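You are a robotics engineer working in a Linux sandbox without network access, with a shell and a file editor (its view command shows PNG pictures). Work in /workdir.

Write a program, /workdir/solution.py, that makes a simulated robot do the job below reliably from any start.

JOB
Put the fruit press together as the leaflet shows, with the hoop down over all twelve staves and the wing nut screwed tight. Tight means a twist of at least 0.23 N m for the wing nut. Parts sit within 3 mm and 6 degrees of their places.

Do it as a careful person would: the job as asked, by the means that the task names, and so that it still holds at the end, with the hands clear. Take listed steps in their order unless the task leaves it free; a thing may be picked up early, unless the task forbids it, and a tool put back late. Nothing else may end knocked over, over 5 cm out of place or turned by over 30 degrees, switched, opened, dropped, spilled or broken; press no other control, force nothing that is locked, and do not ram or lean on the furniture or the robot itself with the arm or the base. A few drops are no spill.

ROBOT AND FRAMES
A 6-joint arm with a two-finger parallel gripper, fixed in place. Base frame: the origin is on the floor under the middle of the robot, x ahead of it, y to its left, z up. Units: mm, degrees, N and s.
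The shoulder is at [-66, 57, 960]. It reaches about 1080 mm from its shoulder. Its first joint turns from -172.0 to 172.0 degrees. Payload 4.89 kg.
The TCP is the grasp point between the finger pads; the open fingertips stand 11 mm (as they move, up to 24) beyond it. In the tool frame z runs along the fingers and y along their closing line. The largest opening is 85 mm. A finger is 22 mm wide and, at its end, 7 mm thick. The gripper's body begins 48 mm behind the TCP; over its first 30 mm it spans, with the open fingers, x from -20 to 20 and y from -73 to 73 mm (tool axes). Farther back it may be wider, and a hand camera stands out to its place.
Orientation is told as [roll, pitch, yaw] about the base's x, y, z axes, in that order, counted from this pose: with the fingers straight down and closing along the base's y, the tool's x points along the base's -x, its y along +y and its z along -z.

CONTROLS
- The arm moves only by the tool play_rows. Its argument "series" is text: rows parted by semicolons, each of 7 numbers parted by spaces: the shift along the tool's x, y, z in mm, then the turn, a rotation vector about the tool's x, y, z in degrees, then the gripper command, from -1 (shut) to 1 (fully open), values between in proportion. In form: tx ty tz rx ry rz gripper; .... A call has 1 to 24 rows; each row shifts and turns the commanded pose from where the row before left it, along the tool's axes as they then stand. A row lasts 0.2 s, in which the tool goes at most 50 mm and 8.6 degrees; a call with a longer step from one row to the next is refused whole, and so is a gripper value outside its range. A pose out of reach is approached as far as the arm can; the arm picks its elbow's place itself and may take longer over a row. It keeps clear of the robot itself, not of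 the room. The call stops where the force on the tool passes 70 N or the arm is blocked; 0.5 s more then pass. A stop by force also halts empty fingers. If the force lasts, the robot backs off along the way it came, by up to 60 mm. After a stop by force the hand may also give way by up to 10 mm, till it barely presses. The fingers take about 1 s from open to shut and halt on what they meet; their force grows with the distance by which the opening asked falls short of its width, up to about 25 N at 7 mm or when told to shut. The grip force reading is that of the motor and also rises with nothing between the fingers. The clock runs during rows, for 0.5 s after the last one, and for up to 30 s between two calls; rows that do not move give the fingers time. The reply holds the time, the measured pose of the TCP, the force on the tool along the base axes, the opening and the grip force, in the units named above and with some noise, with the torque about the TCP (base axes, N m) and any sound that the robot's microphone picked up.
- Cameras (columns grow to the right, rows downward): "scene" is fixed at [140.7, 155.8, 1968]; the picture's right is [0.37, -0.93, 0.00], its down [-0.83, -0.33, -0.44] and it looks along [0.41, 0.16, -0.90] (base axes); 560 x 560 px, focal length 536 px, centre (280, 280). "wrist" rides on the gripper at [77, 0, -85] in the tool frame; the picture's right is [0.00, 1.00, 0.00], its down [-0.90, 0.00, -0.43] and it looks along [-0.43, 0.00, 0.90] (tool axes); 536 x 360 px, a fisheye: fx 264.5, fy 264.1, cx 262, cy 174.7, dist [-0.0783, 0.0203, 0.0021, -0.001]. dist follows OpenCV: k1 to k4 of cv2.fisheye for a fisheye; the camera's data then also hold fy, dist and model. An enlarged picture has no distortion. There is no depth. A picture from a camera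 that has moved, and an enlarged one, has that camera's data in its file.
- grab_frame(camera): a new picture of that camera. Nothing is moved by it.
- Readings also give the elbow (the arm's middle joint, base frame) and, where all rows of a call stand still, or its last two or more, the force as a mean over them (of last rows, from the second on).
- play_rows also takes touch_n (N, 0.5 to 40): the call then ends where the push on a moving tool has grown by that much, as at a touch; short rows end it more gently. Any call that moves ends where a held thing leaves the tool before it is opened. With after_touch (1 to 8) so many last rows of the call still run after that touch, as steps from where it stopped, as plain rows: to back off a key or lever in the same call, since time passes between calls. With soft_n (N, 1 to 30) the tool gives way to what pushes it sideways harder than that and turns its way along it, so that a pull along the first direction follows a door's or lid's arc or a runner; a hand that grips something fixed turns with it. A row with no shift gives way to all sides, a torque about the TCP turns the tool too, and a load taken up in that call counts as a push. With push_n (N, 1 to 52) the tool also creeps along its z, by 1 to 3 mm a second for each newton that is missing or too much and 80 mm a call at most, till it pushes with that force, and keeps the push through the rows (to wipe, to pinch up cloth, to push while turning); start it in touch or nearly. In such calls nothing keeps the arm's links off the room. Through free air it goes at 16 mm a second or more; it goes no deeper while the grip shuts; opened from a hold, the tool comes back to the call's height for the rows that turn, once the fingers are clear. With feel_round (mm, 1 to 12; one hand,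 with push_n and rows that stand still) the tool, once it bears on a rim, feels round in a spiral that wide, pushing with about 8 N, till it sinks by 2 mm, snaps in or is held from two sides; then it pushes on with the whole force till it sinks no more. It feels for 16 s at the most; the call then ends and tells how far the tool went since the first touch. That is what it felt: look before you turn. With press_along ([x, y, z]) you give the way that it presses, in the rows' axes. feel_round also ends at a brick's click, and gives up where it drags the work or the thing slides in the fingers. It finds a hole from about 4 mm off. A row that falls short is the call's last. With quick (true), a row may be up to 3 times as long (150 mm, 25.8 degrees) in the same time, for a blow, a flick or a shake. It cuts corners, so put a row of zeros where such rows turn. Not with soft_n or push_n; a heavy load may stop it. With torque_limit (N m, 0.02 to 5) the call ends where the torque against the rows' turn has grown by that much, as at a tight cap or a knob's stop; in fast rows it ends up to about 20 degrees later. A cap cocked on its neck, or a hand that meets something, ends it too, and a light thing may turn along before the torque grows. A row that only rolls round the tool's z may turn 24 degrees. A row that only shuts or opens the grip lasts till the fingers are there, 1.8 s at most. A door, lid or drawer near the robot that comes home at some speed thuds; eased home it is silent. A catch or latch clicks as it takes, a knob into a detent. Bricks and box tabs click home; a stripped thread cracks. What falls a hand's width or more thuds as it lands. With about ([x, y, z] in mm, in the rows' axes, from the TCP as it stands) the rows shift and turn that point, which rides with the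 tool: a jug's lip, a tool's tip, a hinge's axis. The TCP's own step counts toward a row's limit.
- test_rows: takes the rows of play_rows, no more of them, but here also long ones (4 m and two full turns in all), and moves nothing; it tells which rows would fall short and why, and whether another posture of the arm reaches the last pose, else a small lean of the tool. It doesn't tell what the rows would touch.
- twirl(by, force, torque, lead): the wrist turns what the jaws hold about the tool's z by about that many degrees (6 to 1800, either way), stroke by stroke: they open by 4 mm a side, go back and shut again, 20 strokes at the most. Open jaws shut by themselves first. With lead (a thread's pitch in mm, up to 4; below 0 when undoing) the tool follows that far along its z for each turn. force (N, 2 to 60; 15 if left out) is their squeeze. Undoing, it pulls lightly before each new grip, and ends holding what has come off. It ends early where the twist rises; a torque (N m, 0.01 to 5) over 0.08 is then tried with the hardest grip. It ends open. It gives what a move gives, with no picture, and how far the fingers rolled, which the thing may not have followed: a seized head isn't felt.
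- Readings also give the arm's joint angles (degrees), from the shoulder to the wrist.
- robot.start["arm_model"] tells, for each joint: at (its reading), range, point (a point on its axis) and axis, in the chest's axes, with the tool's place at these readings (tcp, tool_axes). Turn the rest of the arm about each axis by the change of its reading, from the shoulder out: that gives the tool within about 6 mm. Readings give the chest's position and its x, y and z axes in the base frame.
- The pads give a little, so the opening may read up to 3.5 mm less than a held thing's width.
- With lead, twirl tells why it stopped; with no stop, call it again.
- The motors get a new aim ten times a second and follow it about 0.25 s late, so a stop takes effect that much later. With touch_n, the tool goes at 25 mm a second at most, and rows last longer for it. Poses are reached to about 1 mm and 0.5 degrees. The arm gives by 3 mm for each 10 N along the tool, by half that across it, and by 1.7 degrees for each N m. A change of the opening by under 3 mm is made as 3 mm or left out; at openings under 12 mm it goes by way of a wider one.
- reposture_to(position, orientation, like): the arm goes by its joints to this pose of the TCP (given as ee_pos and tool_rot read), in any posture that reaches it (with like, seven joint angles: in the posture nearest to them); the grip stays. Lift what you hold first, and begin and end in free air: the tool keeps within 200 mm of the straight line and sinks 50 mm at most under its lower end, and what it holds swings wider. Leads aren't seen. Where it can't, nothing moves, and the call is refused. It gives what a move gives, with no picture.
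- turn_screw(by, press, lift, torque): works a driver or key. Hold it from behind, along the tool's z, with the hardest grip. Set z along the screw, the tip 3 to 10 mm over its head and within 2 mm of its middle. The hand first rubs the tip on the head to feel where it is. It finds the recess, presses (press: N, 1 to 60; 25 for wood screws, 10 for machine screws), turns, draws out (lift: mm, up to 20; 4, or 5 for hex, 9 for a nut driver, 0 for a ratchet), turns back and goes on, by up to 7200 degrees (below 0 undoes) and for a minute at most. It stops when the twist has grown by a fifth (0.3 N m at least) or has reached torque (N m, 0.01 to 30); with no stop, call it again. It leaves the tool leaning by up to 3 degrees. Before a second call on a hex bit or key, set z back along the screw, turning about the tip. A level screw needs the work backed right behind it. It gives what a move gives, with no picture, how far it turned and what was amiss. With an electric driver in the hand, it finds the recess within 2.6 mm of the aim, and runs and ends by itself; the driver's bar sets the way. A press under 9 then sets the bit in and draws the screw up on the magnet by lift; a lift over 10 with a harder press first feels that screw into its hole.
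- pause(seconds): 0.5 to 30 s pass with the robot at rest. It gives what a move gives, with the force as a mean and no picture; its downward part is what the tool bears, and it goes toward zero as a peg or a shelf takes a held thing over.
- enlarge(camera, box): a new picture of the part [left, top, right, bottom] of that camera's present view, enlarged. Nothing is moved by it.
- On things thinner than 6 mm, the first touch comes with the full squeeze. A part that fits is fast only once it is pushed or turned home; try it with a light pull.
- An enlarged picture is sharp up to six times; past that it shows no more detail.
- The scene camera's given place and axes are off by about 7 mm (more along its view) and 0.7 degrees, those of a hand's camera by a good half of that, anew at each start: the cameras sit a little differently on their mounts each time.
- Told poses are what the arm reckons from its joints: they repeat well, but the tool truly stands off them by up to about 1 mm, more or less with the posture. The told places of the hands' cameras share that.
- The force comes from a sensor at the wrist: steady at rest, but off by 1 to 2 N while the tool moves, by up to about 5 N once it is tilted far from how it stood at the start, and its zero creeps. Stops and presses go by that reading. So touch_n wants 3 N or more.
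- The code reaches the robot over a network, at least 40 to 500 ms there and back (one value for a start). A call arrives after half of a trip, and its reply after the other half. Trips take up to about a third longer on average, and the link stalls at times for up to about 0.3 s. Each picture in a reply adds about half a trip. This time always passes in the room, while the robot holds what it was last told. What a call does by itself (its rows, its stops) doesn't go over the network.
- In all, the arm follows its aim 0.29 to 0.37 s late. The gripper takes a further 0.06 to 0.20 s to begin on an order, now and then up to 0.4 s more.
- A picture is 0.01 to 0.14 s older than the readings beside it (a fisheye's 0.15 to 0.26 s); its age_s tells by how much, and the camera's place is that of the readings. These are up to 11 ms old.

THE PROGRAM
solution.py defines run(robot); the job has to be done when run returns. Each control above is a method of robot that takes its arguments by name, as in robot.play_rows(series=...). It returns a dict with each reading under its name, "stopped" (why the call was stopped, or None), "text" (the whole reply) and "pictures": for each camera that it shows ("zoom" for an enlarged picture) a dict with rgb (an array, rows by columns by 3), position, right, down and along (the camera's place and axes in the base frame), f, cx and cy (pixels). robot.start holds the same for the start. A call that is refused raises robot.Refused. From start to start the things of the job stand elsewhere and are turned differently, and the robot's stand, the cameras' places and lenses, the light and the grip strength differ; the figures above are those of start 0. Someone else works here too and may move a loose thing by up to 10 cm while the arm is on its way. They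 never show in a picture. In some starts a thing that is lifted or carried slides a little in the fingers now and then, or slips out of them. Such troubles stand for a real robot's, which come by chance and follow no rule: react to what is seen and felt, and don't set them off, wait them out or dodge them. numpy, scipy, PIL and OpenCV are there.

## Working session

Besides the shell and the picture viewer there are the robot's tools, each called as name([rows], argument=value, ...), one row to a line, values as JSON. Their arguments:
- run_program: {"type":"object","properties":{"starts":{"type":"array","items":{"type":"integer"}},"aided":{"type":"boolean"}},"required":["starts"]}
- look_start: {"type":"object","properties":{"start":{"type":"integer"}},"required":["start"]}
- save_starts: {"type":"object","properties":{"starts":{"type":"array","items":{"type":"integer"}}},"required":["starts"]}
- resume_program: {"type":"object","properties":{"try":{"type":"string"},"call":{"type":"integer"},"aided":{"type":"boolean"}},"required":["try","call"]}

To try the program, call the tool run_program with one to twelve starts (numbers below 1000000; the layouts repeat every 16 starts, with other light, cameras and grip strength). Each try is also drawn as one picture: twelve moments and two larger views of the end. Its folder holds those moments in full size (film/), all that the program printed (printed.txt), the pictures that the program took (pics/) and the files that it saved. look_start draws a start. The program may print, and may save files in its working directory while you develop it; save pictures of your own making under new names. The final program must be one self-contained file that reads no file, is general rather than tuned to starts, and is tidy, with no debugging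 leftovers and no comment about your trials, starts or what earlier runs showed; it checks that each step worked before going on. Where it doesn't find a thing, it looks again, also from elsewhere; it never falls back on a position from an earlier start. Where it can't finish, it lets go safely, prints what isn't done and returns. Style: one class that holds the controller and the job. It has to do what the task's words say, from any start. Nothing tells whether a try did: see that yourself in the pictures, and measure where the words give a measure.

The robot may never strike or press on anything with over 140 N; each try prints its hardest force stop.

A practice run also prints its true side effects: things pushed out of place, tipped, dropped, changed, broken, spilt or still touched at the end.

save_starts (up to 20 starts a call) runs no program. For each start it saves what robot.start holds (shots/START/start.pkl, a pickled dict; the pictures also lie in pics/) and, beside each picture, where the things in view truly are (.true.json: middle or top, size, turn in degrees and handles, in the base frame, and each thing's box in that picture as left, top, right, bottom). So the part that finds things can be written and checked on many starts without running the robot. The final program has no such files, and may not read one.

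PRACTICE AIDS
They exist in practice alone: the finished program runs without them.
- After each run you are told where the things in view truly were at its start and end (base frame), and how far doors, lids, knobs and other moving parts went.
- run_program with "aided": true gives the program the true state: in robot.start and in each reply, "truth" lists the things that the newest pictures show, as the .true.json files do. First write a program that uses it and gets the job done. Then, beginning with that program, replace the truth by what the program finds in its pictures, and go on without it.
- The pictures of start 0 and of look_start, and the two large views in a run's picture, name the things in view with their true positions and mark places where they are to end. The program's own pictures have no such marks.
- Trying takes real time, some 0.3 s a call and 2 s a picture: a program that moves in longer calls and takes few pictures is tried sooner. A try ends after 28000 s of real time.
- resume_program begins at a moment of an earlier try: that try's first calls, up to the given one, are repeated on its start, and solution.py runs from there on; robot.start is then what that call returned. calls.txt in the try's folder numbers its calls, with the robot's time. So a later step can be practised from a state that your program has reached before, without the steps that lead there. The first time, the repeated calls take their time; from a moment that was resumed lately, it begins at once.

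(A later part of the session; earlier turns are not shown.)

```bash
cd /workdir; awk '/fit_in\(wing nut\)/{f=1} f' runs/049_start542/trace.txt | grep -v "admit  |\|trued" | head -42 | cut -c1-200; grep -n "refind\|= False" runs/049_start542/trace.txt | cut -c1-160 | head
```

```text
#603 t1054 real2295 > fit_in(wing nut)
    #603 t1054 real2295 > hunt([459.6 394.9 898.7])
        admit nut<625.2,515.8,909.0 y-86.9 l0.7>s0.55 | of ['nut', 'stray', 0.36] 
    #619 hunt([459.6 394.9 898.7]) = None
    #619 rate nut<625.2,515.8,909.0 y-86.9 l0.7>s0.55 n31 cost 85 w28 o44 <619.6,524.6,939.2 y-58.9 l25.5> room -0.8 0.4s
    remeasure nut <625.2,515.8,909.0 y-86.9 l0.7> -> <625.0,515.3,908.8 y-86.7 l0.2> = True near 0.70 view117
      #626 t1115 play{'touch_n': 5} n4 ok=False <619.6,523.7,945.6 y-58.8 l25.0> err[-0.  -0.1  6.5][-0.1  0.1 -0.1] F[0.6 1.3 1.9] M[-0.11 0.18 0.00] w43.6
    #627 grasp(nut<625.0,515.3,908.8 y-86.7 l0.2>s0.55,ns) = False w43.6
      forget nut<625.0,515.3,908.8 y-86.7 l0.2>s0.55
    #627 t1117 real2413 > hunt([624.9 515.2 924.8])
        admit nut<625.2,516.1,908.6 y93.3 l0.0>s0.59 | of ['nut', 'up', 0.55] 
    #645 hunt([624.9 515.2 924.8]) = None
    #649 review(nut<625.0,515.7,908.7 y93.0 l0.0>s0.59) = view122
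    #649 rate nut<625.0,515.7,908.7 y93.0 l0.0>s0.59 n31 cost 1064 w28 o44 <620.7,506.6,938.9 y65.0 l25.0> room -2.0 0.3s
      #649 rate nut<625.0,515.7,908.7 y93.0 l0.0>s0.59 n23 cost 17 w68 o84 <614.2,515.2,942.8 y3.0 l35.0> room 13.9 0.3s
      #649 make_room(nut<625.0,515.7,908.7 y93.0 l0.0>s0.59) = False
      remeasure nut <625.0,515.7,908.7 y93.0 l0.0> -> <625.7,515.7,909.0 y95.2 l0.0> = True near 0.61 view123
      #657 grasp(nut<625.7,515.7,909.0 y95.2 l0.0>s0.59,ns) = True w68.0
      #657 t1181 real2519 > set_down()
        #663 t1194 play{'touch_n': 4} n14 ok=False <541.6,-82.1,943.3 y-0.2 l34.4> err[-1.1 -0.3 15.1][ 0.  -0.2 -0.1] F[-0.1 -1.2  3.5] M[0.17 0.33 0.12] w68.0
      #665 set_down() = None
    #665 stand_up(nut<625.7,515.7,909.0 y95.2 l0.0>s0.59) = None
    #670 review(nut<552.6,-82.6,908.6 y88.5 l0.0>s1.00) = view124
    #670 rate nut<552.6,-82.6,908.6 y88.5 l0.0>s1.00 n36 cost 3 w28 o44 <552.6,-82.6,936.5 y-63.5 l0.0> room 57.5 0.4s
    remeasure nut <552.6,-82.6,908.6 y88.5 l0.0> -> <552.6,-82.7,908.9 y88.3 l0.0> = True near 0.73 view125
    #678 grasp(nut<552.6,-82.7,908.9 y88.3 l0.0>s1.00,ns) = True w27.6
  #678 pick(wing nut,[ns,ns,ns,ns,ns,ns,..]) = None
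    #681 bring(wing nut) = 0.00
    #682 measure_held() = None s[0.57,0.56,0.22] moved<-0.4,0.0,-1.2 y0.7 l1.3>[-0.4 -1.2  0.7] w27.6
    #683 track_pan(view127) = True  pan<459.6,194.9,898.8 y170.5 l0.0> s[0.66]
      #685 t1229 play{'touch_n': 5} n16 ok=False <458.4,195.3,1135.8 y17.6 l1.2> err[ 0.2  0.1 14.5][ 0.2  0.  -0.2] F[ 0.3  0.3 -1.8] M[0.06 -0.06 -0.02] w27.6
    #685 lower(wing nut,0.00,[0. 0.]) = True gap-0.5
  #685 place(wing nut) = True
    #690 t1234 play{} n6 ok=True <438.3,186.5,1200.5 y26.1 l1.8> err[-0.7  1.1  0.6][-0.4 -0.2  0.1] F[-0.5  0.1 -0.1] M[0.01 -0.06 -0.02] w37.9
    #691 t1236 play{} n3 ok=True <438.8,184.4,1199.2 y26.0 l2.4> err[-0.2 -1.  -0.7][0.1 0.4 0. ] F[-0.5  0.5 -0.1] M[-0.06 -0.05 -0.01] w37.9
    #692 t1238 play{} n3 ok=True <438.8,184.4,1199.2 y26.0 l2.4> err[-0.2 -1.  -0.7][0.1 0.4 0. ] F[-0.6  0.4 -0.2] M[-0.05 -0.06 -0.01] w85.2
    #693 track_pan(view128) = True  pan<459.3,195.2,898.8 y170.5 l0.0> s[0.63]
  #693 locate(wing nut) = nut<459.3,195.2,1107.1 y170.4 l0.0>s0.62 s0.62 rel<0.1,-0.0,9.3 y-0.1 l0.0>
#693 fit_in(wing nut) = <459.3,195.2,1107.1 y170.4 l0.0>
#693 t1238 real2617 > tighten(wing nut,<459.3,195.2,1107.1 y170.4 l0.0>)
  #696 t1243 play{} n10 ok=True <459.1,194.1,1174.6 y-9.6 l0.1> err[-0.2 -1.1  0.1][ 0.1  0.1 -0. ] F[-0.8  0.7  0.1] M[-0.09 -0.13 0.00] w43.9
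  #697 t1246 play{'touch_n': 5} n4 ok=True <459.3,194.8,1129.5 y-9.6 l0.1> err[-0.  -0.4 -0. ][ 0.1  0.1 -0. ] F[-0.1  0.2  0.3] M[-0.01 -0.01 0.00] w43.9
7:  #24 calibrate(<504.2,186.5,902.2 y22.0 l0.0>) = False  panNone mount[0.0, 0.0, 0.0, 0.0, 0.0, 0.0]
345:    #627 grasp(nut<625.0,515.3,908.8 y-86.7 l0.2>s0.55,ns) = False w43.6
354:      #649 make_room(nut<625.0,515.7,908.7 y93.0 l0.0>s0.59) = False
419:  #732 spin(<459.3,195.2,1129.5 y-9.6 l0.0>,40.36) = False Mz-0.02 <459.0,194.8,1129.0 y129.8 l0.1>
```

```bash
cd /workdir; ls; wc -l src/*.py solution.py; cat work/build.py
```

```text
pics
runs
shots
solution.py
src
start0
trace.txt
work
   677 src/a_vision.py
  1177 src/b_robot.py
   138 src/dev.py
  1992 solution.py
  3984 total
"""build.py            -> final solution
   build.py dev [extra.py] [state.pkl] -> dev build"""
import sys,re
s=open('/workdir/src/a_vision.py').read()+open('/workdir/src/b_robot.py').read()
if len(sys.argv)>1:
    extra=''
    for a in sys.argv[2:]:
        if a.endswith('.py'): extra+=open(a).read()+'\n'
        elif a.endswith('.pkl'): extra+=f"RESUME = {open(a,'rb').read()!r}\nRESUME_CALL = {int(re.findall(r'state_(\d+)',a)[0])}\n"
        else: extra+=a+'\n'
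    s+=open('/workdir/src/dev.py').read().replace('#EXTRA#',extra)
open('/workdir/solution.py','w').write(s)
compile(s,'solution.py','exec')
```

```bash
cd /workdir; sed -n 1,520p src/b_robot.py
```

```text
# --------------------------------------------------------------------------- hand and arm

DOWNWARD = np.diag([-1.0, 1.0, -1.0])
OPEN = 85.0


def pointing(yaw, tilt):
    """The tool's axes: fingers down, the hand leaning by tilt to its camera's side, which is -x
    at yaw 0."""
    return turn([0, 0, yaw]) @ turn([0, -tilt, 0]) @ DOWNWARD


def fingertip(width):
    """How far the fingertips stand beyond the TCP."""
    return np.sqrt(57.5 ** 2 - (width / 2 - 5.5) ** 2) - 33


@lru_cache(maxsize=None)
def hand_solids(width):
    half, tip = width / 2, fingertip(width)
    crank = np.radians(30) - np.arcsin((half - 5.5) / 57.5)
    knuckle = np.array([30.6 + 32 * np.cos(crank), -84 + 32 * np.sin(crank)])
    finger = [(-11, 11, half, half + 7.5, tip - 38, tip), (-11, 11, half, half + 14, tip - 45, tip - 16),
              (-14, 14, half + 2, half + 31, tip - 58, tip - 33), (-14, 14, 25, knuckle[0], -92, -72)]
    finger += [(-14, 14, y - 7, y + 7, z - 7, z + 7)
               for y, z in np.linspace(knuckle, [half + 25.5, tip - 52], 5)]
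    finger += [(-20, 20, y - 6, y + 6, z - 7, z + 7)
               for y, z in np.linspace([12.7, -78], [half + 7, tip - 45], 5)]
    return finger + [(x0, x1, -y1, -y0, z0, z1) for x0, x1, y0, y1, z0, z1 in finger] + [
        (-20, 20, -32, 32, -80, -52), (0, 38, -242, -75), (62, 103, -14, 14, -116, -76),
        (30, 70, -14, 14, -135, -100), (-70, -38, -15, 15, -128, -88)]


@lru_cache(maxsize=None)
def hand_skin(width):
    return skin(hand_solids(width), 9.0)


def read_arm(start):
    """The arm's joints, without the one that does not move."""
    model = {name: np.array(value) for name, value in start["arm_model"].items()}
    moving = np.linalg.norm(model["axis"], axis=1) > 0.5
    return SimpleNamespace(
        chest=frame(start["chest position"], np.array(start["chest axes"]).T), moving=moving,
        at=model["at"][moving], points=model["point"][moving], axes=model["axis"][moving],
        limits=model["range"][moving] + [14, -14], tool=frame(model["tcp"], model["tool_axes"].T))


def chain(arm, angles):
    """The joints' points and axes and the tool's pose at these angles."""
    pose, points, axes = arm.chest, [], []
    for point, axis, angle in zip(arm.points, arm.axes, angles - arm.at):
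        points.append(carry(pose, point))
        axes.append(pose[:3, :3] @ axis)
        rotation = turn(axis * angle)
        pose = pose @ frame(point - rotation @ point, rotation)
    return np.array(points), np.array(axes), pose @ arm.tool


def polar(arm, point):
    """A point's distance and bearing from the arm's first axis."""
    x, y = np.asarray(point)[:2] - carry(arm.chest, arm.points[0])[:2]
    return np.hypot(x, y), np.degrees(np.arctan2(y, x))


def wrist_yaw(arm, pose):
    """The tool's yaw, counted so that the last joint stays within its range."""
    neutral = polar(arm, pose[:3, 3])[1] - 15
    return neutral + wrap(yaw_of(pose) - neutral)


def comfortable(angles):
    """Whether the wrist is well away from being straight and the elbow from the robot's body behind it."""
    return 30 < abs(angles[4]) < 150 and angles[1] > np.interp(angles[0], [8, 22, 30, 40, 70, 100],
                                                               [-95, -55, -26, -17, -13, -4])


def posture(arm, pose):
    """The joint angles that reach the pose well within their ranges, or None."""
    home = arm.chest @ arm.tool
    swing = polar(arm, pose[:3, 3])[1] - polar(arm, home[:3, 3])[1]
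    angles = arm.at + [swing, 0, 0, 0, 0, swing - wrist_yaw(arm, pose) + wrist_yaw(arm, home)]
    for _ in range(14):
        points, axes, tool = chain(arm, angles)
        miss = np.r_[pose[:3, 3] - tool[:3, 3], 5 * turn_vector(pose[:3, :3] @ tool[:3, :3].T)]
        if np.linalg.norm(miss) < 1:
            return angles if comfortable(angles) else None
        slopes = np.c_[np.radians(np.cross(axes, tool[:3, 3] - points)), 5 * axes]
        step = np.linalg.solve(slopes @ slopes.T + 0.02 * np.eye(6), slopes @ miss)
        angles = np.clip(angles + step / max(1, np.abs(step).max() / 25), *arm.limits.T)
    return None


def wrist_points(arm, angles):
    """Points along the middle of the forearm and the wrist."""
    points, axes, _ = chain(arm, angles)
    corners = [points[2], points[3] + 22 * unit(points[3] - points[2]), points[4], points[5] - 100 * axes[5]]
    return np.vstack([np.linspace(a, b, count) for a, b, count in zip(corners, corners[1:], (18, 6, 6))])


def keep_shoulder_off(arm, edge):
    """Limits the first joint, so that the shoulder's housing stays short of the table's edge at x."""
    reach = (edge - 15 - carry(arm.chest, arm.points[0])[0]) / 190
    arm.limits[0, 0] = -np.degrees(np.arcsin(np.clip(reach, 0.58, 1)))


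def steps_between(start, goal, length, angle):
    """Poses from start to goal in a straight line, no farther apart than this length and angle."""
    shift, twist = goal[:3, 3] - start[:3, 3], turn_vector(start[:3, :3].T @ goal[:3, :3])
    count = int(max(np.linalg.norm(shift) / length, np.linalg.norm(twist) / angle)) + 1
    return [frame(start[:3, 3] + shift * i / count, start[:3, :3] @ turn(twist * i / count))
            for i in range(1, count + 1)]


def series(start, poses, opening):
    """The rows that lead from start through the poses."""
    changes = [inverse(before) @ after for before, after in zip([start, *poses], poses)]
    rows = [[*change[:3, 3], *turn_vector(change[:3, :3]), 2 * opening / OPEN - 1] for change in changes]
    return "; ".join(" ".join(f"{value:.4f}" for value in row) for row in rows)


# ---------------------------------------------------------------------------------- the job

def grips(width, opening, height, tilts, yaws=range(0, 360, 15), back=0.0, side=0.0):
    """Ways to hold a part, each with the tool's pose on it. They are given by the part's width,
    the opening on the way to it, the height of the fingers' lowest corner over its underside, the
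    hand's tilts and yaws, and how far the fingertips stand from its axis, away from the camera
    and along the closing line."""
    found = []
    for yaw, tilt in product(yaws, tilts):
        rotation = pointing(0, tilt)
        tips = np.array([back, side, height + 11 * abs(np.sin(np.radians(tilt)))])
        pose = upright([0, 0, 0], yaw) @ frame(tips - fingertip(width) * rotation[:, 2], rotation)
        found.append(SimpleNamespace(width=width, opening=opening, pose=pose))
    return found


def side_grips(kind, tilts):
    """Ways to hold a round part from beside its axis; the nut is held by the tips of its wings."""
    width, height, side = {"strainer": (24, 5.5, 0), "ram": (42, 65, 0), "hoop": (5, 16.5, 71.5),
                           "block": (54, 2, 0), "washer": (40, 1.5, 0), "nut": (68, 14, 0)}[kind]
    reach, yaws = (8, (80, 85, 90, 95, 100, 260, 265, 270, 275, 280)) if kind == "nut" else (12, range(0, 360, 15))
    return [grip for tilt, sign in product(tilts, (-1, 1)) for grip in grips(
        width, width + 16, height, [sign * tilt], yaws, sign * (reach - 11 * abs(np.cos(np.radians(tilt)))), side)]


@lru_cache(maxsize=None)
def righting_grips(kind):
    """Ways to hold a fallen part by which it can be stood up; a stave is taken near either end."""
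    def above(level, grips):
        return [grip for grip in grips if carry(grip.pose, hand_skin(grip.opening))[:, 2].min() > level]

    if kind != "stave":
        return above(0, side_grips(kind, (35, 45, 58, 72)))
    found = []
    for (width, depth, yaws), (reach, play), height, tilt in product(
            ((26, 10, (90, 270)), (10, 26, (0, 180))), ((9, 14), (7, 7)), (50, 75), range(-75, 61, 15)):
        back = np.sign(tilt) * (reach - depth / 2 - 11 * np.cos(np.radians(tilt)))
        found += above(22, grips(width, width + play, height, [tilt], yaws, back))
    return found + [SimpleNamespace(width=grip.width, opening=grip.opening, pose=overturned(kind) @ grip.pose)
                    for grip in found]


def step(name, kind, seat, entry, grips, spare=None):
    """A step of the leaflet: the part's seat on the pan, the height at which it is threaded, its grips
    and spare ones for a seat that those do not reach. The nut comes to rest on the thread, over its seat."""
    return SimpleNamespace(name=name, kind=kind, seat=seat, entry=entry, grips=grips, spare=spare or grips,
                           rest=seat[2, 3] + 9.5 * (kind == "nut"),
                           yaws=yaw_of(seat) + np.arange(0, 360, 180 if kind == "stave" else 15))


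def leaflet():
    def on_spindle(name, kind, z, grips):
        return step(name, kind, upright([0, 0, z]), SPINDLE_TOP, grips)

    steps = [on_spindle("strainer disc", "strainer", PAN_FLOOR, grips(24, 44, 5.5, (40,), back=5)),
             on_spindle("ram", "ram", 45, grips(42, 62, 65, (30, 35), back=5))]
    for i in range(12):
        seat = upright([0, 0, 0], 90 + 30 * i) @ upright([SOCKET_RADIUS, 0, PAN_FLOOR], 90)
        steps.append(step(f"stave {i + 1}", "stave", seat, SOCKET_TOP,
                          *(grips(10, 28, 80, [25 * side], (0, 180), back=5 * side) for side in (1, -1))))
    steps.append(step("hoop", "hoop", upright([0, 0, 134]), 147, grips(5, 20, 16.5, (0, 10), side=71.5)))
    for i, tilts in enumerate([(28, 35), (10, 25, 35), (10, 25, 35)]):
        steps.append(on_spindle(f"block {i + 1}", "block", 135 + 18 * i, grips(54, 70, 2, tilts, back=7)))
    steps.append(on_spindle("washer", "washer", 189, grips(40, 56, 1.5, (0, 10, 25))))
    steps.append(on_spindle("wing nut", "nut", 199,
                            grips(28, 44, 4, (0, 8, 15, 25, 35, 45), (0, 28, 152, 180, 208, 332))))
    return steps


def loose_part(kind, pose, score=1.0, stray=False):
    """A thing that is not part of the press yet. A stray one may lie any way, and on other things."""
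    return SimpleNamespace(kind=kind, pose=pose, score=score, stray=stray)


def middle_of(part):
    return carry(part.pose, [0, 0, SHAPES[part.kind].height / 2])


@lru_cache(maxsize=None)
def part_skin(kind):
    return skin(SHAPES[kind].solids, 5)


def surface(kind, pose):
    return carry(pose, part_skin(kind))


def gap_around(part, bodies):
    """How far the part stays from the bodies; below zero, how far it reaches into them."""
    gap = distance(bodies, surface(part.kind, part.pose)).min()
    if part.kind == "stave":
        gap = min(gap, distance(bodies, carry(part.pose, np.linspace([0, 0, 5], [0, 0, 100], 20))).min() - 4.6)
    return gap


def fallen(part):
    return lean_of(part.pose) > (8 if part.kind == "stave" else 35)


def hover(part, grip):
    """The tool's pose from which it comes down to the grip, square to the closing line."""
    goal = part.pose @ grip.pose
    way = np.array([0, 0, 1]) - goal[2, 1] * goal[:3, 1]
    depth = surface(part.kind, part.pose)[:, 2].max() - carry(goal, hand_skin(grip.width))[:, 2].min()
    return shifted(goal, way / way[2] * (depth + (90 if fallen(part) else 22)))


def overlap(part, other):
    """Whether two parts would be in the same place."""
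    if part.stray or other.stray:
        return np.linalg.norm(middle_of(part) - middle_of(other)) < 12
    return apart(part.pose, other.pose) < 0.6 * (SHAPES[part.kind].radius + SHAPES[other.kind].radius)


def wall(foot, lean, half_width, height):
    """A body that leans back from a line on the table, as the leaflet does."""
    return foot @ frame(rotation=turn([0, lean, 0])), [(0, 200, -half_width, half_width, -100, height)]


SURE, SEEN, TRACKED, LIKELY = 0.55, 0.42, 0.39, 0.32
CRAMPED = 1000
TIGHT = 0.45
PROBES = 2.2 * np.array([(0, 0), (0, 0), (-1, 0), (1, 0), (0, -1), (0, 1), (0, 0), (-2, 1), (2, -1), (-2, -1), (2, 1)])
SMALL = ("block", "washer", "nut")


class Stuck(Exception):
    """The job cannot go on."""


class Slipped(Exception):
    """The held part has left the fingers."""


class FruitPress:
    """Drives the robot and assembles the press."""

    def __init__(self, robot):
        self.robot = robot
        self.arm = read_arm(robot.start)
        keep_shoulder_off(self.arm, 0)
        self.note(robot.start)
        self.aim, self.opening = self.tool, OPEN
        self.lens = make_view(robot.start["pictures"]["wrist"])
        self.camera = inverse(self.tool) @ self.lens.told
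        self.mount = np.zeros(6)
        self.level = self.arm.chest[2, 3] - 60
        self.pan = None
        self.steps = leaflet()
        self.loose, self.seated = [], []
        self.boards, self.table, self.leaflet = [], [], []
        self.spills, self.failures = [], []
        self.hunts = 0
        self.held = None

    # ------------------------------------------------------------------------------ motion

    def note(self, reply):
        rotation = Rotation.from_euler("xyz", reply["tool_rot"], degrees=True).as_matrix()
        self.tool = frame(reply["ee_pos"], rotation @ DOWNWARD)
        self.width = reply["gripper_width"]
        self.force, self.moment = np.array(reply["force"]), np.array(reply["moment"])
        self.angles = np.array(reply["joint angles"])[self.arm.moving]

    def play(self, poses, **options):
        """Moves through the poses; tells whether the last one was reached."""
        for first in range(0, len(poses), 24):
            batch = poses[first:first + 24]
            reply = self.robot.play_rows(series=series(self.aim, batch, self.opening), **options)
            self.aim = batch[-1]
            self.note(reply)
            short = reply["stopped"] or np.linalg.norm(self.tool[:3, 3] - self.aim[:3, 3]) > 8
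            if short:
                self.aim = self.tool
            if self.held and self.width < 0.6 * self.held.width:
                self.held, self.opening = None, self.held.grip.opening
                raise Slipped
            if short:
                return False
        return True

    def go(self, *goals, stride=35.0, **options):
        """Moves in straight lines through the goals and comes to rest."""
        poses = []
        for start, goal in zip([self.aim, *goals], goals):
            poses += steps_between(start, goal, stride, 8.0)
        return self.play(poses + [goals[-1]] * 2, **options)

    def true_up(self, goal):
        """Takes the free hand right to this pose; side loads draw the commanded pose off its aim."""
        miss = inverse(self.tool) @ goal
        if np.linalg.norm(miss[:3, 3]) > 1.3 or np.linalg.norm(turn_vector(miss[:3, :3])) > 1.1:
            self.aim = self.tool
            self.go(goal)

    def set_jaws(self, opening):
        self.opening = opening
        self.play([self.aim] * 3)

    def within_reach(self, pose):
        """The nearest pose on the same bearing that the arm reaches."""
        radius, bearing = polar(self.arm, pose[:3, 3])
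        way = turn([0, 0, bearing]) @ [np.sign(500 - radius), 0, 0]
        for length in range(0, 400, 15):
            if posture(self.arm, shifted(pose, way * length)) is not None:
                return shifted(pose, way * length)
        return pose

    def overhead(self, pose):
        """The pose raised till the hand and what it holds pass over the spindle and the leaflet."""
        points = np.vstack([hand_skin(10), surface(self.held.kind, self.held.pose) if self.held else hand_skin(OPEN)])
        pose = shifted(pose, [0, 0, max(self.level + SPINDLE_TOP + 20 - carry(pose, points)[:, 2].min(), 0)])
        while distance(self.leaflet, carry(pose, points)).min() < 25:
            pose = shifted(pose, [0, 0, 15])
        return pose

    def can_follow(self, poses):
        return "would fall short" not in self.robot.test_rows(series=series(self.aim, poses, OPEN))

    def route(self, goal, *onward):
        """A way up, across over everything and down to the goal, from which the arm gets on to
        the onward poses as well; None if there is none."""
        rise, fall = (self.within_reach(self.overhead(pose)) for pose in (self.aim, goal))
        first, last = posture(self.arm, rise), posture(self.arm, fall)
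        if last is None:
            return None
        first = self.angles if first is None else first
        count = int(max(apart(rise, fall) / 100, np.abs(last - first).max() / 23)) + 1
        for bulge in (0, 12, 25) if count > 1 else (0,):
            across = [first + share * (last - first) + bulge * np.sin(np.pi * share) * np.array([0, 1, -1, 0, 0, 0])
                      for share in np.arange(1, count) / count]
            way = [rise, *(self.within_reach(self.overhead(chain(self.arm, angles)[2])) for angles in across),
                   fall, goal]
            if self.can_follow([*way, *onward]):
                return way
        return None

    def travel(self, plans, bodies=()):
        """Takes the first plan that the arm can follow. A plan is a goal and poses that have to be
        within reach from there; close to the bodies, the hand comes down by touch. Returns the
        plan's number once at its goal, else None."""
        if not self.can_follow([self.within_reach(self.overhead(self.aim))]):
            self.straighten()
        for number, plan in enumerate(islice(plans, 24)):
            way = self.route(*plan)
            if not way:
                continue
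            if bodies and self.room(way[-1], self.opening, bodies, self.level) < 3:
                arrived = self.go(*way[:-1], stride=40.0) and self.go(way[-1], touch_n=6)
            else:
                arrived = self.go(*way, stride=40.0)
            if arrived:
                self.true_up(way[-1])
            return number if arrived else None
        if lean_of(self.aim) < 135:
            self.straighten()
        return None

    def straighten(self):
        """Lifts the hand over everything and turns it upright; a leaning one may keep the arm from getting on."""
        top = self.within_reach(self.overhead(frame(self.aim[:3, 3], pointing(yaw_of(self.aim), 0))))
        ways = [[shifted(self.aim, [0, 0, z]), top] for z in (40, 20, 0)]
        self.go(*next(filter(self.can_follow, ways), ways[0]), touch_n=10)

    # ------------------------------------------------------------------------------ seeing

    def look(self, point, radius):
        """An enlarged picture of the surroundings of a point."""
        camera = nudged(self.tool @ self.camera, self.mount)
        half = max(45.0, self.lens.f * np.arctan(radius / np.linalg.norm(point - camera[:3, 3])))
        size = np.array(self.lens.rgb.shape[1::-1])
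        middle = np.clip(project(self.lens, point, camera), 0, size)
        box = np.r_[np.maximum(middle - half, 0), np.minimum(middle + half, size)]
        picture = self.robot.enlarge(camera="wrist", box=[int(v) for v in box])["pictures"]["zoom"]
        held = [(self.tool @ self.held.pose, SHAPES[self.held.kind].solids)] if self.held else []
        return make_view(picture, self.mount, [(self.tool, hand_solids(round(self.width))), *held])

    def vantages(self, point, away, slant, swing, aside):
        """Poses from which the camera sees the point, best first. It comes from the robot's side,
        swung round from there and slanting as asked, as far as the arm's reach allows."""
        bearing, sight = polar(self.arm, point)[1] + swing, turn([0, -18, 0])[:, 2]
        point = point + turn([0, 0, bearing]) @ [0, aside, 0]
        options = product(range(-10, 50, 5), range(-90, 91, 30))
        for other, veer in sorted(options, key=lambda option: abs(option[0] - slant) + 0.7 * abs(option[1])):
            rotation = pointing(bearing + veer, other - 18)
            pose = self.overhead(frame(point - rotation @ (self.camera[:3, 3] + away * sight), rotation))
            if posture(self.arm, pose) is not None:
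                yield [pose]

    def view_of(self, point, radius, away, slant=10, swing=0, aside=0):
        self.travel(self.vantages(point, away, slant, swing, aside))
        if not self.held and self.opening < OPEN:
            self.set_jaws(OPEN)
        view = self.look(point, radius)
        view.spot, view.half = point, radius
        return view

    def press_bodies(self):
        bodies = [(self.pan, SHAPES["pan"].solids + SHAPES["spout"].solids)]
        return bodies + [(self.pan @ done.seat, SHAPES[done.kind].solids) for done in self.seated]

    def bodies(self, without=None):
        """The press, the rack's rails and the loose parts."""
        rails = [(board.pose, SHAPES[board.kind].solids[1:]) for board in self.boards if board is not without]
        return self.press_bodies() + rails + [(part.pose, SHAPES[part.kind].solids)
                                              for part in self.loose if part is not without]

    def slabs(self):
        """The two boards as bodies."""
        return [(board.pose, SHAPES[board.kind].solids[:1]) for board in self.boards]

    # ----------------------------------------------------------------------------- the pan

    def spot_pan(self, view, centre, half, levels, doubt=6.0):
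        """The pan's likeliest pose in one view, with its support; its height is known but for the doubt."""
        options = [(0.0, None)]
        for _, rough in scan(view, "pan", centre, half, levels, YAWS["pan"], pixel=2.5, count=2):
            nearby = rough[2, 3] + np.array([-doubt, 0, doubt])
            for _, pose in scan(view, "pan", rough[:3, 3], 8, nearby, YAWS["pan"], count=1):
                bodies = [(pose @ done.seat, SHAPES[done.kind].solids) for done in self.seated]
                pose = fit([view], "pan", pose, [3, 3, doubt, 0, 0, 3], bodies)
                options.append((support([view], "pan", pose, bodies), pose))
        return max(options, key=lambda option: option[0])

    def calibrate(self, rough):
        """Measures the pan and the camera's mount from all round; tells whether the views agree."""
        views, poses = [], []
        for stand in ((330, 10, -75), (300, 15, -20, -150), (260, 35, -10), (300, 15, 20, 150), (280, 25, 70)):
            view = self.view_of(carry(rough, [0, 0, 70]), 140, *stand)
            score, pose = self.spot_pan(view, rough[:3, 3], 110, [rough[2, 3]])
            if score > SEEN:
                views, poses, rough = views + [view], poses + [pose], pose
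        if len(views) < 4:
            return False
        slopes = np.vstack([np.c_[np.eye(3), -view.told[:3, :3]] for view in views] + [0.2 * np.eye(6)[3:]])
        places = np.r_[np.concatenate([pose[:3, 3] for pose in poses]), np.zeros(3)]
        solution = np.linalg.lstsq(slopes, places, rcond=None)[0]
        mount = np.r_[solution[3:], np.zeros(3)]
        for view in views:
            view.pose = nudged(view.told, mount)
        pan = fit(views, "pan", upright(solution[:3], yaw_of(rough)), [3, 3, 5, 0, 0, 3],
                  reaches=(2.0, 1.4, 1.0, 0.7, 0.5), mount=mount)
        if min(support([view], "pan", pan) for view in views) < SEEN:
            return False
        self.mount, self.level = mount, pan[2, 3]
        self.pan = max((pan @ upright([0, 0, 0], angle) for angle in range(0, 360, 30)),
                       key=lambda pose: support(views, "spout", pose))
        self.leaflet = [wall(frame(pan[:3, 3] + [130, 0, 0]), 20, 225, 300)]
        keep_shoulder_off(self.arm, pan[0, 3] - 235)
        return True

    def find_pan(self):
        for x, y in ((500, 250), (500, -100), (450, 600), (320, 250), (680, 250), (680, -100), (650, 550)):
            spot = carry(self.arm.chest, [x, y, self.level - self.arm.chest[2, 3]])
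            view = self.view_of(spot, 300, 440)
            score, rough = self.spot_pan(view, spot, 220, self.level + np.arange(-60, 61, 12))
            if score > SEEN and (self.calibrate(rough) or self.calibrate(rough)):
                return
        raise Stuck("the pan was not found")

    def track_pan(self, view):
        """Measures the pan anew; tells whether the view shows it where it was."""
        expected = upright([*self.pan[:2, 3], self.level], yaw_of(self.pan))
        score, pose = refine([view], "pan", expected, [1.5, 1.5, 0.3, 0, 0, 0.8], self.press_bodies()[1:])
        if score > TRACKED:
            self.pan = pose
        return score > TRACKED

    def refind_pan(self):
        """Finds the pan after it was moved, and returns a close view that shows it."""
        place, yaw = self.pan[:3, 3], yaw_of(self.pan)
        for swing in (0, 60, -60, 30, -30):
            view = self.view_of(place + [0, 0, 60], 240, 420, 10, swing)
            score, pose = self.spot_pan(view, place, 130, [self.level], 0.3)
            if score < 0.2:
                continue
            turns = [0, *wrap(yaw_of(pose) - yaw + np.arange(0, 360, 30))]
            angle = max(turns, key=lambda angle: support([view], "spout", upright(pose[:3, 3], yaw + angle))
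                        - abs(angle) / 200)
            self.pan = upright(pose[:3, 3], yaw + angle)
            view = self.view_of(carry(self.pan, [0, 0, 100]), 125, 300, 20, swing)
            if self.track_pan(view):
                return view
        raise Stuck("the pan is no longer to be seen")

    def covered(self, points, shift=0):
        """How far these points reach in under the pan, as it stands or shifted."""
        return SHAPES["pan"].radius - np.linalg.norm((points - self.pan[:3, 3] - shift)[:, :2], axis=1).min()

    def pushes(self, points):
        """The ways to push the pan off these points to a free place, best first: the tool's first
        pose at the rim, and the shift."""
        others = self.slabs() + self.leaflet + [(part.pose, SHAPES[part.kind].solids) for part in self.loose
                                                if self.covered(surface(part.kind, part.pose)) < 0]
        rim, options = carry(self.pan, skin([(0, 102, 3, 55)], 18)), []
        for angle in range(0, 360, 15):
            way, best = turn([0, 0, angle])[:, 0], (8, None)
```

```bash
cd /workdir; sed -n 520,860p src/b_robot.py
```

```text
            way, best = turn([0, 0, angle])[:, 0], (8, None)
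            for shift in np.arange(15, 106, 10)[:, None] * way:
                if distance(others, rim + shift).min() < 0 or distance(self.table, rim + shift - [0, 0, 60]).max() > 0:
                    break
                gain = self.covered(points) - max(self.covered(points, shift), -12) - 0.1 * np.linalg.norm(shift)
                best = max(best, (gain, shift), key=lambda option: option[0])
            for grip in grips(60, 60, 34, (15, 25, 35), [angle], back=-115) if best[1] is not None else ():
                start, shift = shifted(grip.pose, self.pan[:3, 3]), best[1] + 7 * way
                cost = max(self.awkwardness(shifted(start, [0, 0, 80]), start, 60, self.bodies(), self.level),
                           self.awkwardness(*[shifted(start, shift)] * 2, 60, others, self.level))
                if cost < CRAMPED:
                    options.append((cost / 5 - best[0], start, shift))
        return [option[1:] for option in sorted(options, key=lambda option: option[0])]

    def uncover(self, points):
        """Pushes the pan off these points, with both fingertips on its rim. Tells whether there was a way to."""
        pushes, self.opening = self.pushes(points), 60
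        chosen = self.travel([shifted(start, [0, 0, 80]), start, shifted(start, shift)] for start, shift in pushes)
        if chosen is None:
            return False
        start, shift = pushes[chosen]
        if self.go(start, touch_n=6):
            self.go(shifted(start, shift), stride=5, touch_n=35)
        self.go(shifted(self.aim, -12 * unit(shift)), shifted(self.aim, [0, 0, 80] - 12 * unit(shift)), stride=15)
        self.refind_pan()
        return True

    # ---------------------------------------------------------------------- the loose parts

    def rests(self, part, bodies=()):
        """Whether the part would rest on the table, a board or one of the bodies, and reach into none."""
        return not self.table or abs(gap_around(part, [*self.table, *self.slabs(), *bodies])) < 4

    def refit(self, views, kind, pose, others):
        """The support and pose of a part near this pose: on the table, on a board or, if it is
        small, leaning on a board's edge."""
        twist = 4 if kind in YAWS else 0
        flat = [upright([*pose[:2, 3], self.level + rise], yaw_of(pose)) for rise in (0, BOARD, BOARD / 2)]
        starts = [start for start in flat[:2] if self.rests(loose_part(kind, start))] or flat[:2]
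        score, found = max((refine(views, kind, start, [2.5, 2.5, 0.4, 0, 0, twist], others, tries=1)
                            for start in starts), key=lambda option: option[0])
        leans = lean_of(pose) > 3
        if kind in SMALL and (leans or score < 0.7):
            rival, leaning = refine(views, kind, pose if leans else flat[2], [2, 2, 2, 8, 8, twist],
                                    others, np.array([0, 0, SHAPES[kind].height]))
            if lean_of(leaning) > 5 and rival > score + (0.06 if len(views) > 1 or not leans else -0.2):
                return rival, leaning
        return score, found

    def showing(self, views, part):
        """Those of the views that have enough of the part in sight."""
        return [view for view in views if len(outline(view, part.kind, part.pose, self.bodies(part))[0]) > 25]

    def remeasure(self, part, views):
        """Measures a part anew; returns False if the views should show it there, and do not."""
        views, others = self.showing(views, part), self.bodies(part)
        if not views:
            return True
        if part.stray:
            score, pose = refine(views, part.kind, part.pose, [1, 1, 1, 1, 1, 2 * (part.kind in YAWS)], others,
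                                 np.array([0, 0, SHAPES[part.kind].height / 2]))
        else:
            score, pose = self.refit(views, part.kind, part.pose, others)
        if score > LIKELY:
            part.pose = pose
        return score > LIKELY

    def known(self, kind):
        return [part for part in self.loose if part.kind == kind]

    def forget(self, *parts):
        self.loose = [other for other in self.loose if all(other is not part for part in parts)]

    def failed_on(self, part):
        """The tool's poses in the failed attempts at a part in this place."""
        return [tool for place, tool in self.failures if np.linalg.norm(place - middle_of(part)) < 12]

    def missing(self, kind):
        """Whether fewer loose parts of this kind are known than are still needed."""
        return len(self.known(kind)) < sum(step.kind == kind for step in self.steps[len(self.seated):])

    def admit(self, parts, least):
        """Notes the best of these finds as far as they are missing and can lie where they seem to."""
        for part in sorted(parts, key=lambda part: 0.05 * len(self.failed_on(part)) - part.score):
            seated = [loose_part(done.kind, self.pan @ done.seat) for done in self.seated if done.kind == part.kind]
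            if (part.score > least and self.missing(part.kind) and len(self.failed_on(part)) < 7
                    and not any(overlap(other, part) for other in self.loose + seated)
                    and self.rests(part, self.bodies() + self.leaflet if part.stray else ())):
                self.loose.append(part)

    def standing(self, views, kinds):
        """The parts of these kinds that seem to stand on the table or on a board, as two views
        show them. A single kind is searched for more keenly."""
        press, found, keen = self.press_bodies(), [], len(kinds) == 1
        for kind in kinds:
            guesses = [loose_part(kind, pose, score) for view in views for score, pose in scan(
                view, kind, view.spot, view.half, self.level + np.array([0, BOARD]), YAWS.get(kind, (0.0,)),
                count=24 if keen else 6) if score > (0.28 if keen else 0.38) and apart(pose, self.pan) > 80]
            tried = []
            for guess in sorted(guesses, key=lambda guess: -guess.score):
                showing = [view for view in views if len(outline(view, kind, guess.pose, press)[0]) > 15
                           and apart(frame(view.spot), guess.pose) < 1.2 * view.half]
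                taken = any(part.score > SURE and overlap(part, guess) for part in found + self.loose)
                if len(showing) > 1 and not taken and len(tried) < 40 and all(
                        apart(guess.pose, pose) > 5 for pose in tried):
                    tried.append(guess.pose)
                    guess.score, guess.pose = self.refit(showing, kind, guess.pose, press)
                    found.append(guess)
        return found

    def strays(self, views, kind):
        """The parts of this kind that seem to lie any way round the spot that the views look at."""
        find = {"stave": find_staves, "nut": find_nuts}.get(kind, partial(find_rounds, kind))
        spot, others = views[0].spot, self.bodies() + self.leaflet
        return [loose_part(kind, pose, score, True)
                for score, pose in find(views, spot - [230, 230, 24], spot + [230, 230, 220], others)]

    def sweep(self, forward, swing):
        """Views of the table to both sides of the pan."""
        spots = [self.pan[:3, 3] + [forward - 20, side, 0] for side in np.arange(-440, 500, 155)]
        if self.tool[1, 3] > self.pan[1, 3]:
            spots.reverse()
        return [self.view_of(spot, 240, 400, 5, swing) for spot in spots]

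    def find_rack(self, views):
        """The pose of the rack, found by the staves that stand in it, or None."""
        self.admit(self.standing(views, ["stave"]), LIKELY)
        staves, self.loose = [part.pose for part in self.loose], []
        if len(staves) < 6:
            return None
        inner = min(staves, key=lambda pose: sum(apart(pose, other) for other in staves))
        options = []
        for slot in RACK_SLOTS:
            score, rack = refine(views, "rack", upright(np.r_[inner[:2, 3], self.level + BOARD] - slot),
                                 [1.5, 1.5, 0, 0, 0, 0.7], tries=1)
            filled = sum(apart(rack @ frame(place), pose) < 5 for place in RACK_SLOTS for pose in staves)
            options.append((score + 0.02 * filled, rack))
        score, rack = max(options, key=lambda option: option[0])
        return rack if score > 0.45 else None

    def measure_board(self, board, views):
        score, pose = refine(views, board.kind, board.pose, [3, 3, 0, 0, 0, 1], self.bodies(board))
        if score > SEEN:
            board.pose = pose

    def survey(self):
        """Finds the rack, the board, the leaflet and the table's edges, which go with it, and the parts."""
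        for stand in ((0, 0), (60, 40), (-60, -40)):
            views = self.sweep(*stand)
            rack = self.find_rack(views)
            if rack is not None:
                break
        else:
            raise Stuck("the rack of staves was not found")
        self.boards = [loose_part("rack", rack), loose_part("board", rack @ frame([0, -580, 0]))]
        self.table = [(rack, [(-181, 900, -750, 900, -100, -BOARD)])]
        self.leaflet = [wall(rack @ frame([147, -301, -BOARD]), 30, 211, 300)]
        keep_shoulder_off(self.arm, rack[0, 3] - 202)
        self.measure_board(self.boards[1], views)
        self.loose = [loose_part("stave", rack @ upright(slot, 90)) for slot in RACK_SLOTS]
        self.admit(self.standing(views, list(filter(self.missing, SHAPES))), LIKELY)

    def hunt(self, place):
        """Looks from all round at a place where parts may have been moved or have fallen."""
        self.hunts += 1
        if self.hunts > 36:
            raise Stuck("a lost part could not be retrieved")
        spot, swing = np.r_[place[:2], self.level + 20], wrap(23 * self.hunts, 60)
        views = [self.view_of(spot, 200, 380, slant, swing + veer)
                 for slant, veer in ((30, -80), (30, 0), (0, 0), (30, 80))]
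        if apart(self.pan, frame(spot)) < 200 and not self.track_pan(views[2]):
            self.refind_pan()
        for board in self.boards:
            if apart(board.pose, frame(spot)) < 200:
                self.measure_board(board, views)
        self.forget(*(part for part in self.loose
                      if apart(part.pose, frame(spot)) < 170 and not self.remeasure(part, views)))
        for kind in filter(self.missing, SHAPES):
            standing = self.standing(views, [kind])
            self.admit(standing, SURE)
            if self.missing(kind):
                self.admit(self.strays(views, kind), SEEN - 0.06 * (kind == "nut"))
                self.admit(standing, LIKELY)

    def search(self, kind):
        """The known loose parts of this kind. While there is none, it hunts ever more widely, and at
        last under the pan."""
        for forward in (0, 110, -70):
            for place in [*self.spills[::-1], *self.pan[:3, 3] + [(forward, y, 0) for y in (200, -200, 0, 400, -400)]]:
                if self.known(kind):
                    return self.known(kind)
                self.hunt(place)
        place = self.pan[:3, 3]
        if not self.known(kind) and self.uncover(place[None]):
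            self.hunt(2 * place - self.pan[:3, 3])
        if not self.known(kind):
            raise Stuck(f"no {kind} was found")
        return self.known(kind)

    def review(self, part):
        """Looks at a part and at its neighbours, and searches for those that have moved. Returns
        the view if the part is where it was."""
        view = self.view_of(middle_of(part), 110 if part.kind == "stave" else 190, 330)
        near = [other for other in self.loose if other is part or (
            other.kind != "stave" and not other.stray and apart(other.pose, part.pose) < view.half)]
        if apart(self.pan, part.pose) < view.half + 40 and not self.track_pan(view):
            self.refind_pan()
        self.lose(*(other for other in near if not self.remeasure(other, [view])))
        return view if any(other is part for other in self.loose) else None

    def lose(self, *parts):
        """Gives up what is known of these parts, and looks for them anew."""
        self.forget(*parts)
        for part in parts:
            self.failures.append((middle_of(part), self.aim))
            if self.missing(part.kind):
                self.hunt(middle_of(part))

    # ------------------------------------------------------------------------------ picking

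    def room(self, tool, opening, bodies, floor):
        """How far the hand and the wrist stay from the bodies; minus infinity if the arm does not
        reach the pose, or the fingers would go below the floor."""
        hand = carry(tool, hand_skin(opening))
        angles = posture(self.arm, tool) if hand[:, 2].min() > floor - 1 else None
        if angles is None:
            return -np.inf
        bodies = [body for body in bodies if apart(body[0], tool) < 380] + self.leaflet
        wrist, back = wrist_points(self.arm, angles), hand[hand_skin(opening)[:, 2] < -50]
        return min(distance(bodies, hand).min(), back[:, 2].min() - floor,
                   min(distance(bodies, wrist).min(), wrist[:, 2].min() - floor) - 65)

    def awkwardness(self, start, goal, opening, bodies, floor):
        """Small for a way down with room around it, on which the hand comes from the robot's side."""
        room = np.inf
        for pose in [goal, *steps_between(goal, start, 50, 8)]:
            room = room if room == -np.inf else min(room, self.room(pose, opening, bodies, floor))
        return CRAMPED * (room < -1) + 3 * max(0, 18 - room) + 0.1 * (180 - lean_of(goal)) \
            + 0.06 * abs(wrap(yaw_of(goal) - 0.7 * polar(self.arm, goal[:3, 3])[1]))

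    def obstacles(self, part):
        """What the hand has to keep off when it takes this part, and the level on which that lies.
        What stands behind the leaflet's line is not known, so the hand stays before it."""
        points = surface(part.kind, part.pose)
        floor = points[:, 2].min()
        line = max(self.leaflet[0][0][0, 3] + 3, points[:, 0].max() + 8)
        behind = wall(frame([line, part.pose[1, 3], self.level]), 20, 2000, 600)
        return self.bodies(part) + [behind] + (self.slabs() if floor < self.level + 4 else []), floor

    def rate(self, part, grips):
        """The grips that the arm can take on the part and their costs, best first. Grips like
        those that have failed on it count as worse."""
        bodies, floor = self.obstacles(part)
        options = []
        for grip in grips:
            goal = part.pose @ grip.pose
            if abs(goal[2, 1]) < 0.57 and lean_of(goal) > 120:
                alike = sum((np.abs(np.diag(goal.T @ tool))[1:3] > [0.9, 0.98]).sum() for tool in self.failed_on(part))
                cost = self.awkwardness(hover(part, grip), goal, grip.opening, bodies, floor)
                cost += 20 * max(0, 1.5 - self.room(goal, grip.width, bodies, floor)) if part.stray else 0
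                options.append((cost + 50 * alike + 15 * (grip.opening - grip.width < 10), grip))
        return sorted((option for option in options if option[0] < np.inf), key=lambda option: option[0])

    def take(self, part, grips, views=()):
        """Goes over the part, measures it from there and grasps it by the first of the grips that
        the arm reaches; tells whether it is in the hand."""
        self.opening = grips[0].opening if grips else OPEN
        chosen = self.travel(([hover(part, grip), part.pose @ grip.pose] for grip in grips), self.bodies(part))
        if chosen is not None:
            before, model = part.pose, SHAPES[part.kind]
            view = self.look(middle_of(part), max(model.radius, model.height / 2) + 20)
            if self.remeasure(part, [*views, view]) and all(
                    support([near], part.kind, part.pose, self.bodies(part)) > LIKELY
                    for near in self.showing([view], part)):
                if np.linalg.norm(turn_vector(before[:3, :3].T @ part.pose[:3, :3])) > 12:
                    return False
                if self.grasp(part, grips[chosen]):
                    return True
        self.lose(part)
        return False

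    def grasp(self, part, grip):
        """Comes down on the part, grips and lifts it; tells whether it is in the hand."""
        goal, start = part.pose @ grip.pose, hover(part, grip)
        self.opening = grip.opening
        self.go(start)
        if not self.go(goal, touch_n=5) and self.tool[2, 3] < goal[2, 3] + 4:
            self.go(shifted(self.aim, [0, 0, 2]))
        if self.tool[2, 3] < goal[2, 3] + 6.5:
            self.set_jaws(0)
            if abs(self.width - grip.width + 1) < 3.5:
                taken = inverse(self.tool) @ part.pose
                taken[1, 3] -= (taken @ grip.pose)[1, 3]
                if part.kind == "stave" and taken[2, 2] > 0:
                    taken = taken @ overturned(part.kind)
                self.held = SimpleNamespace(kind=part.kind, pose=taken, taken=taken, width=self.width, grip=grip)
                self.forget(part)
                if self.go(start, touch_n=12 if fallen(part) else 40):
                    return True
                self.held = None
            self.set_jaws(grip.opening)
        self.go(start, stride=12)
        return False

    def roomier(self, part):
        """The shift that slides a part over the table to where it has most room around and above
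        it, or None if that gains little."""
        bodies, floor = self.obstacles(part)

        def gaps(shift):
            return [gap_around(loose_part(part.kind, shifted(part.pose, shift + [0, 0, z])), bodies + self.leaflet)
                    for z in (0, 25, 50)]

        here = gaps(np.zeros(3))
        best, merit = None, min(here) + 5
        for angle in range(0, 360, 15) if floor < self.level + BOARD + 4 else ():
            for length in range(8, 130, 8):
                shift = turn([0, 0, angle]) @ [length, 0, 0]
                there, below = gaps(shift), np.r_[(middle_of(part) + shift)[:2], self.level - 45]
                if there[0] < min(here[0], 0) - 1.5:
                    break
                if min(*there, 40) - 0.05 * length > merit and distance(self.table, below) < -35:
                    best, merit = shift, min(*there, 40) - 0.05 * length
        return best

    def drag(self, part):
        """Slides a lying stave to where it has more room, with the shut fingertips pressing on it.
        Tells whether there was a way to."""
        shift, (bodies, floor), options = self.roomier(part), self.obstacles(part), []
        if shift is None:
            return False
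        for along, grip in product((52, 30, 75, 10, 95), grips(0, 0, 0, (0, 25, -25), range(0, 360, 30))):
            point = carry(part.pose, [0, 0, along])
            column = point + np.arange(0, 30, 0.5)[:, None] * [0, 0, 1]
            top = column[distance([(part.pose, [STAVE])], column) < 0.5][-1]
            start = shifted(grip.pose, top)
            cost = max(self.awkwardness(shifted(pose, [0, 0, 100]), pose, 0, bodies, floor)
                       for pose in (start, shifted(start, shift)))
            options.append((cost + abs(along - 52) / 2, start))
        starts = [start for cost, start in sorted(options, key=lambda option: option[0]) if cost < CRAMPED]
        self.opening = 0
```

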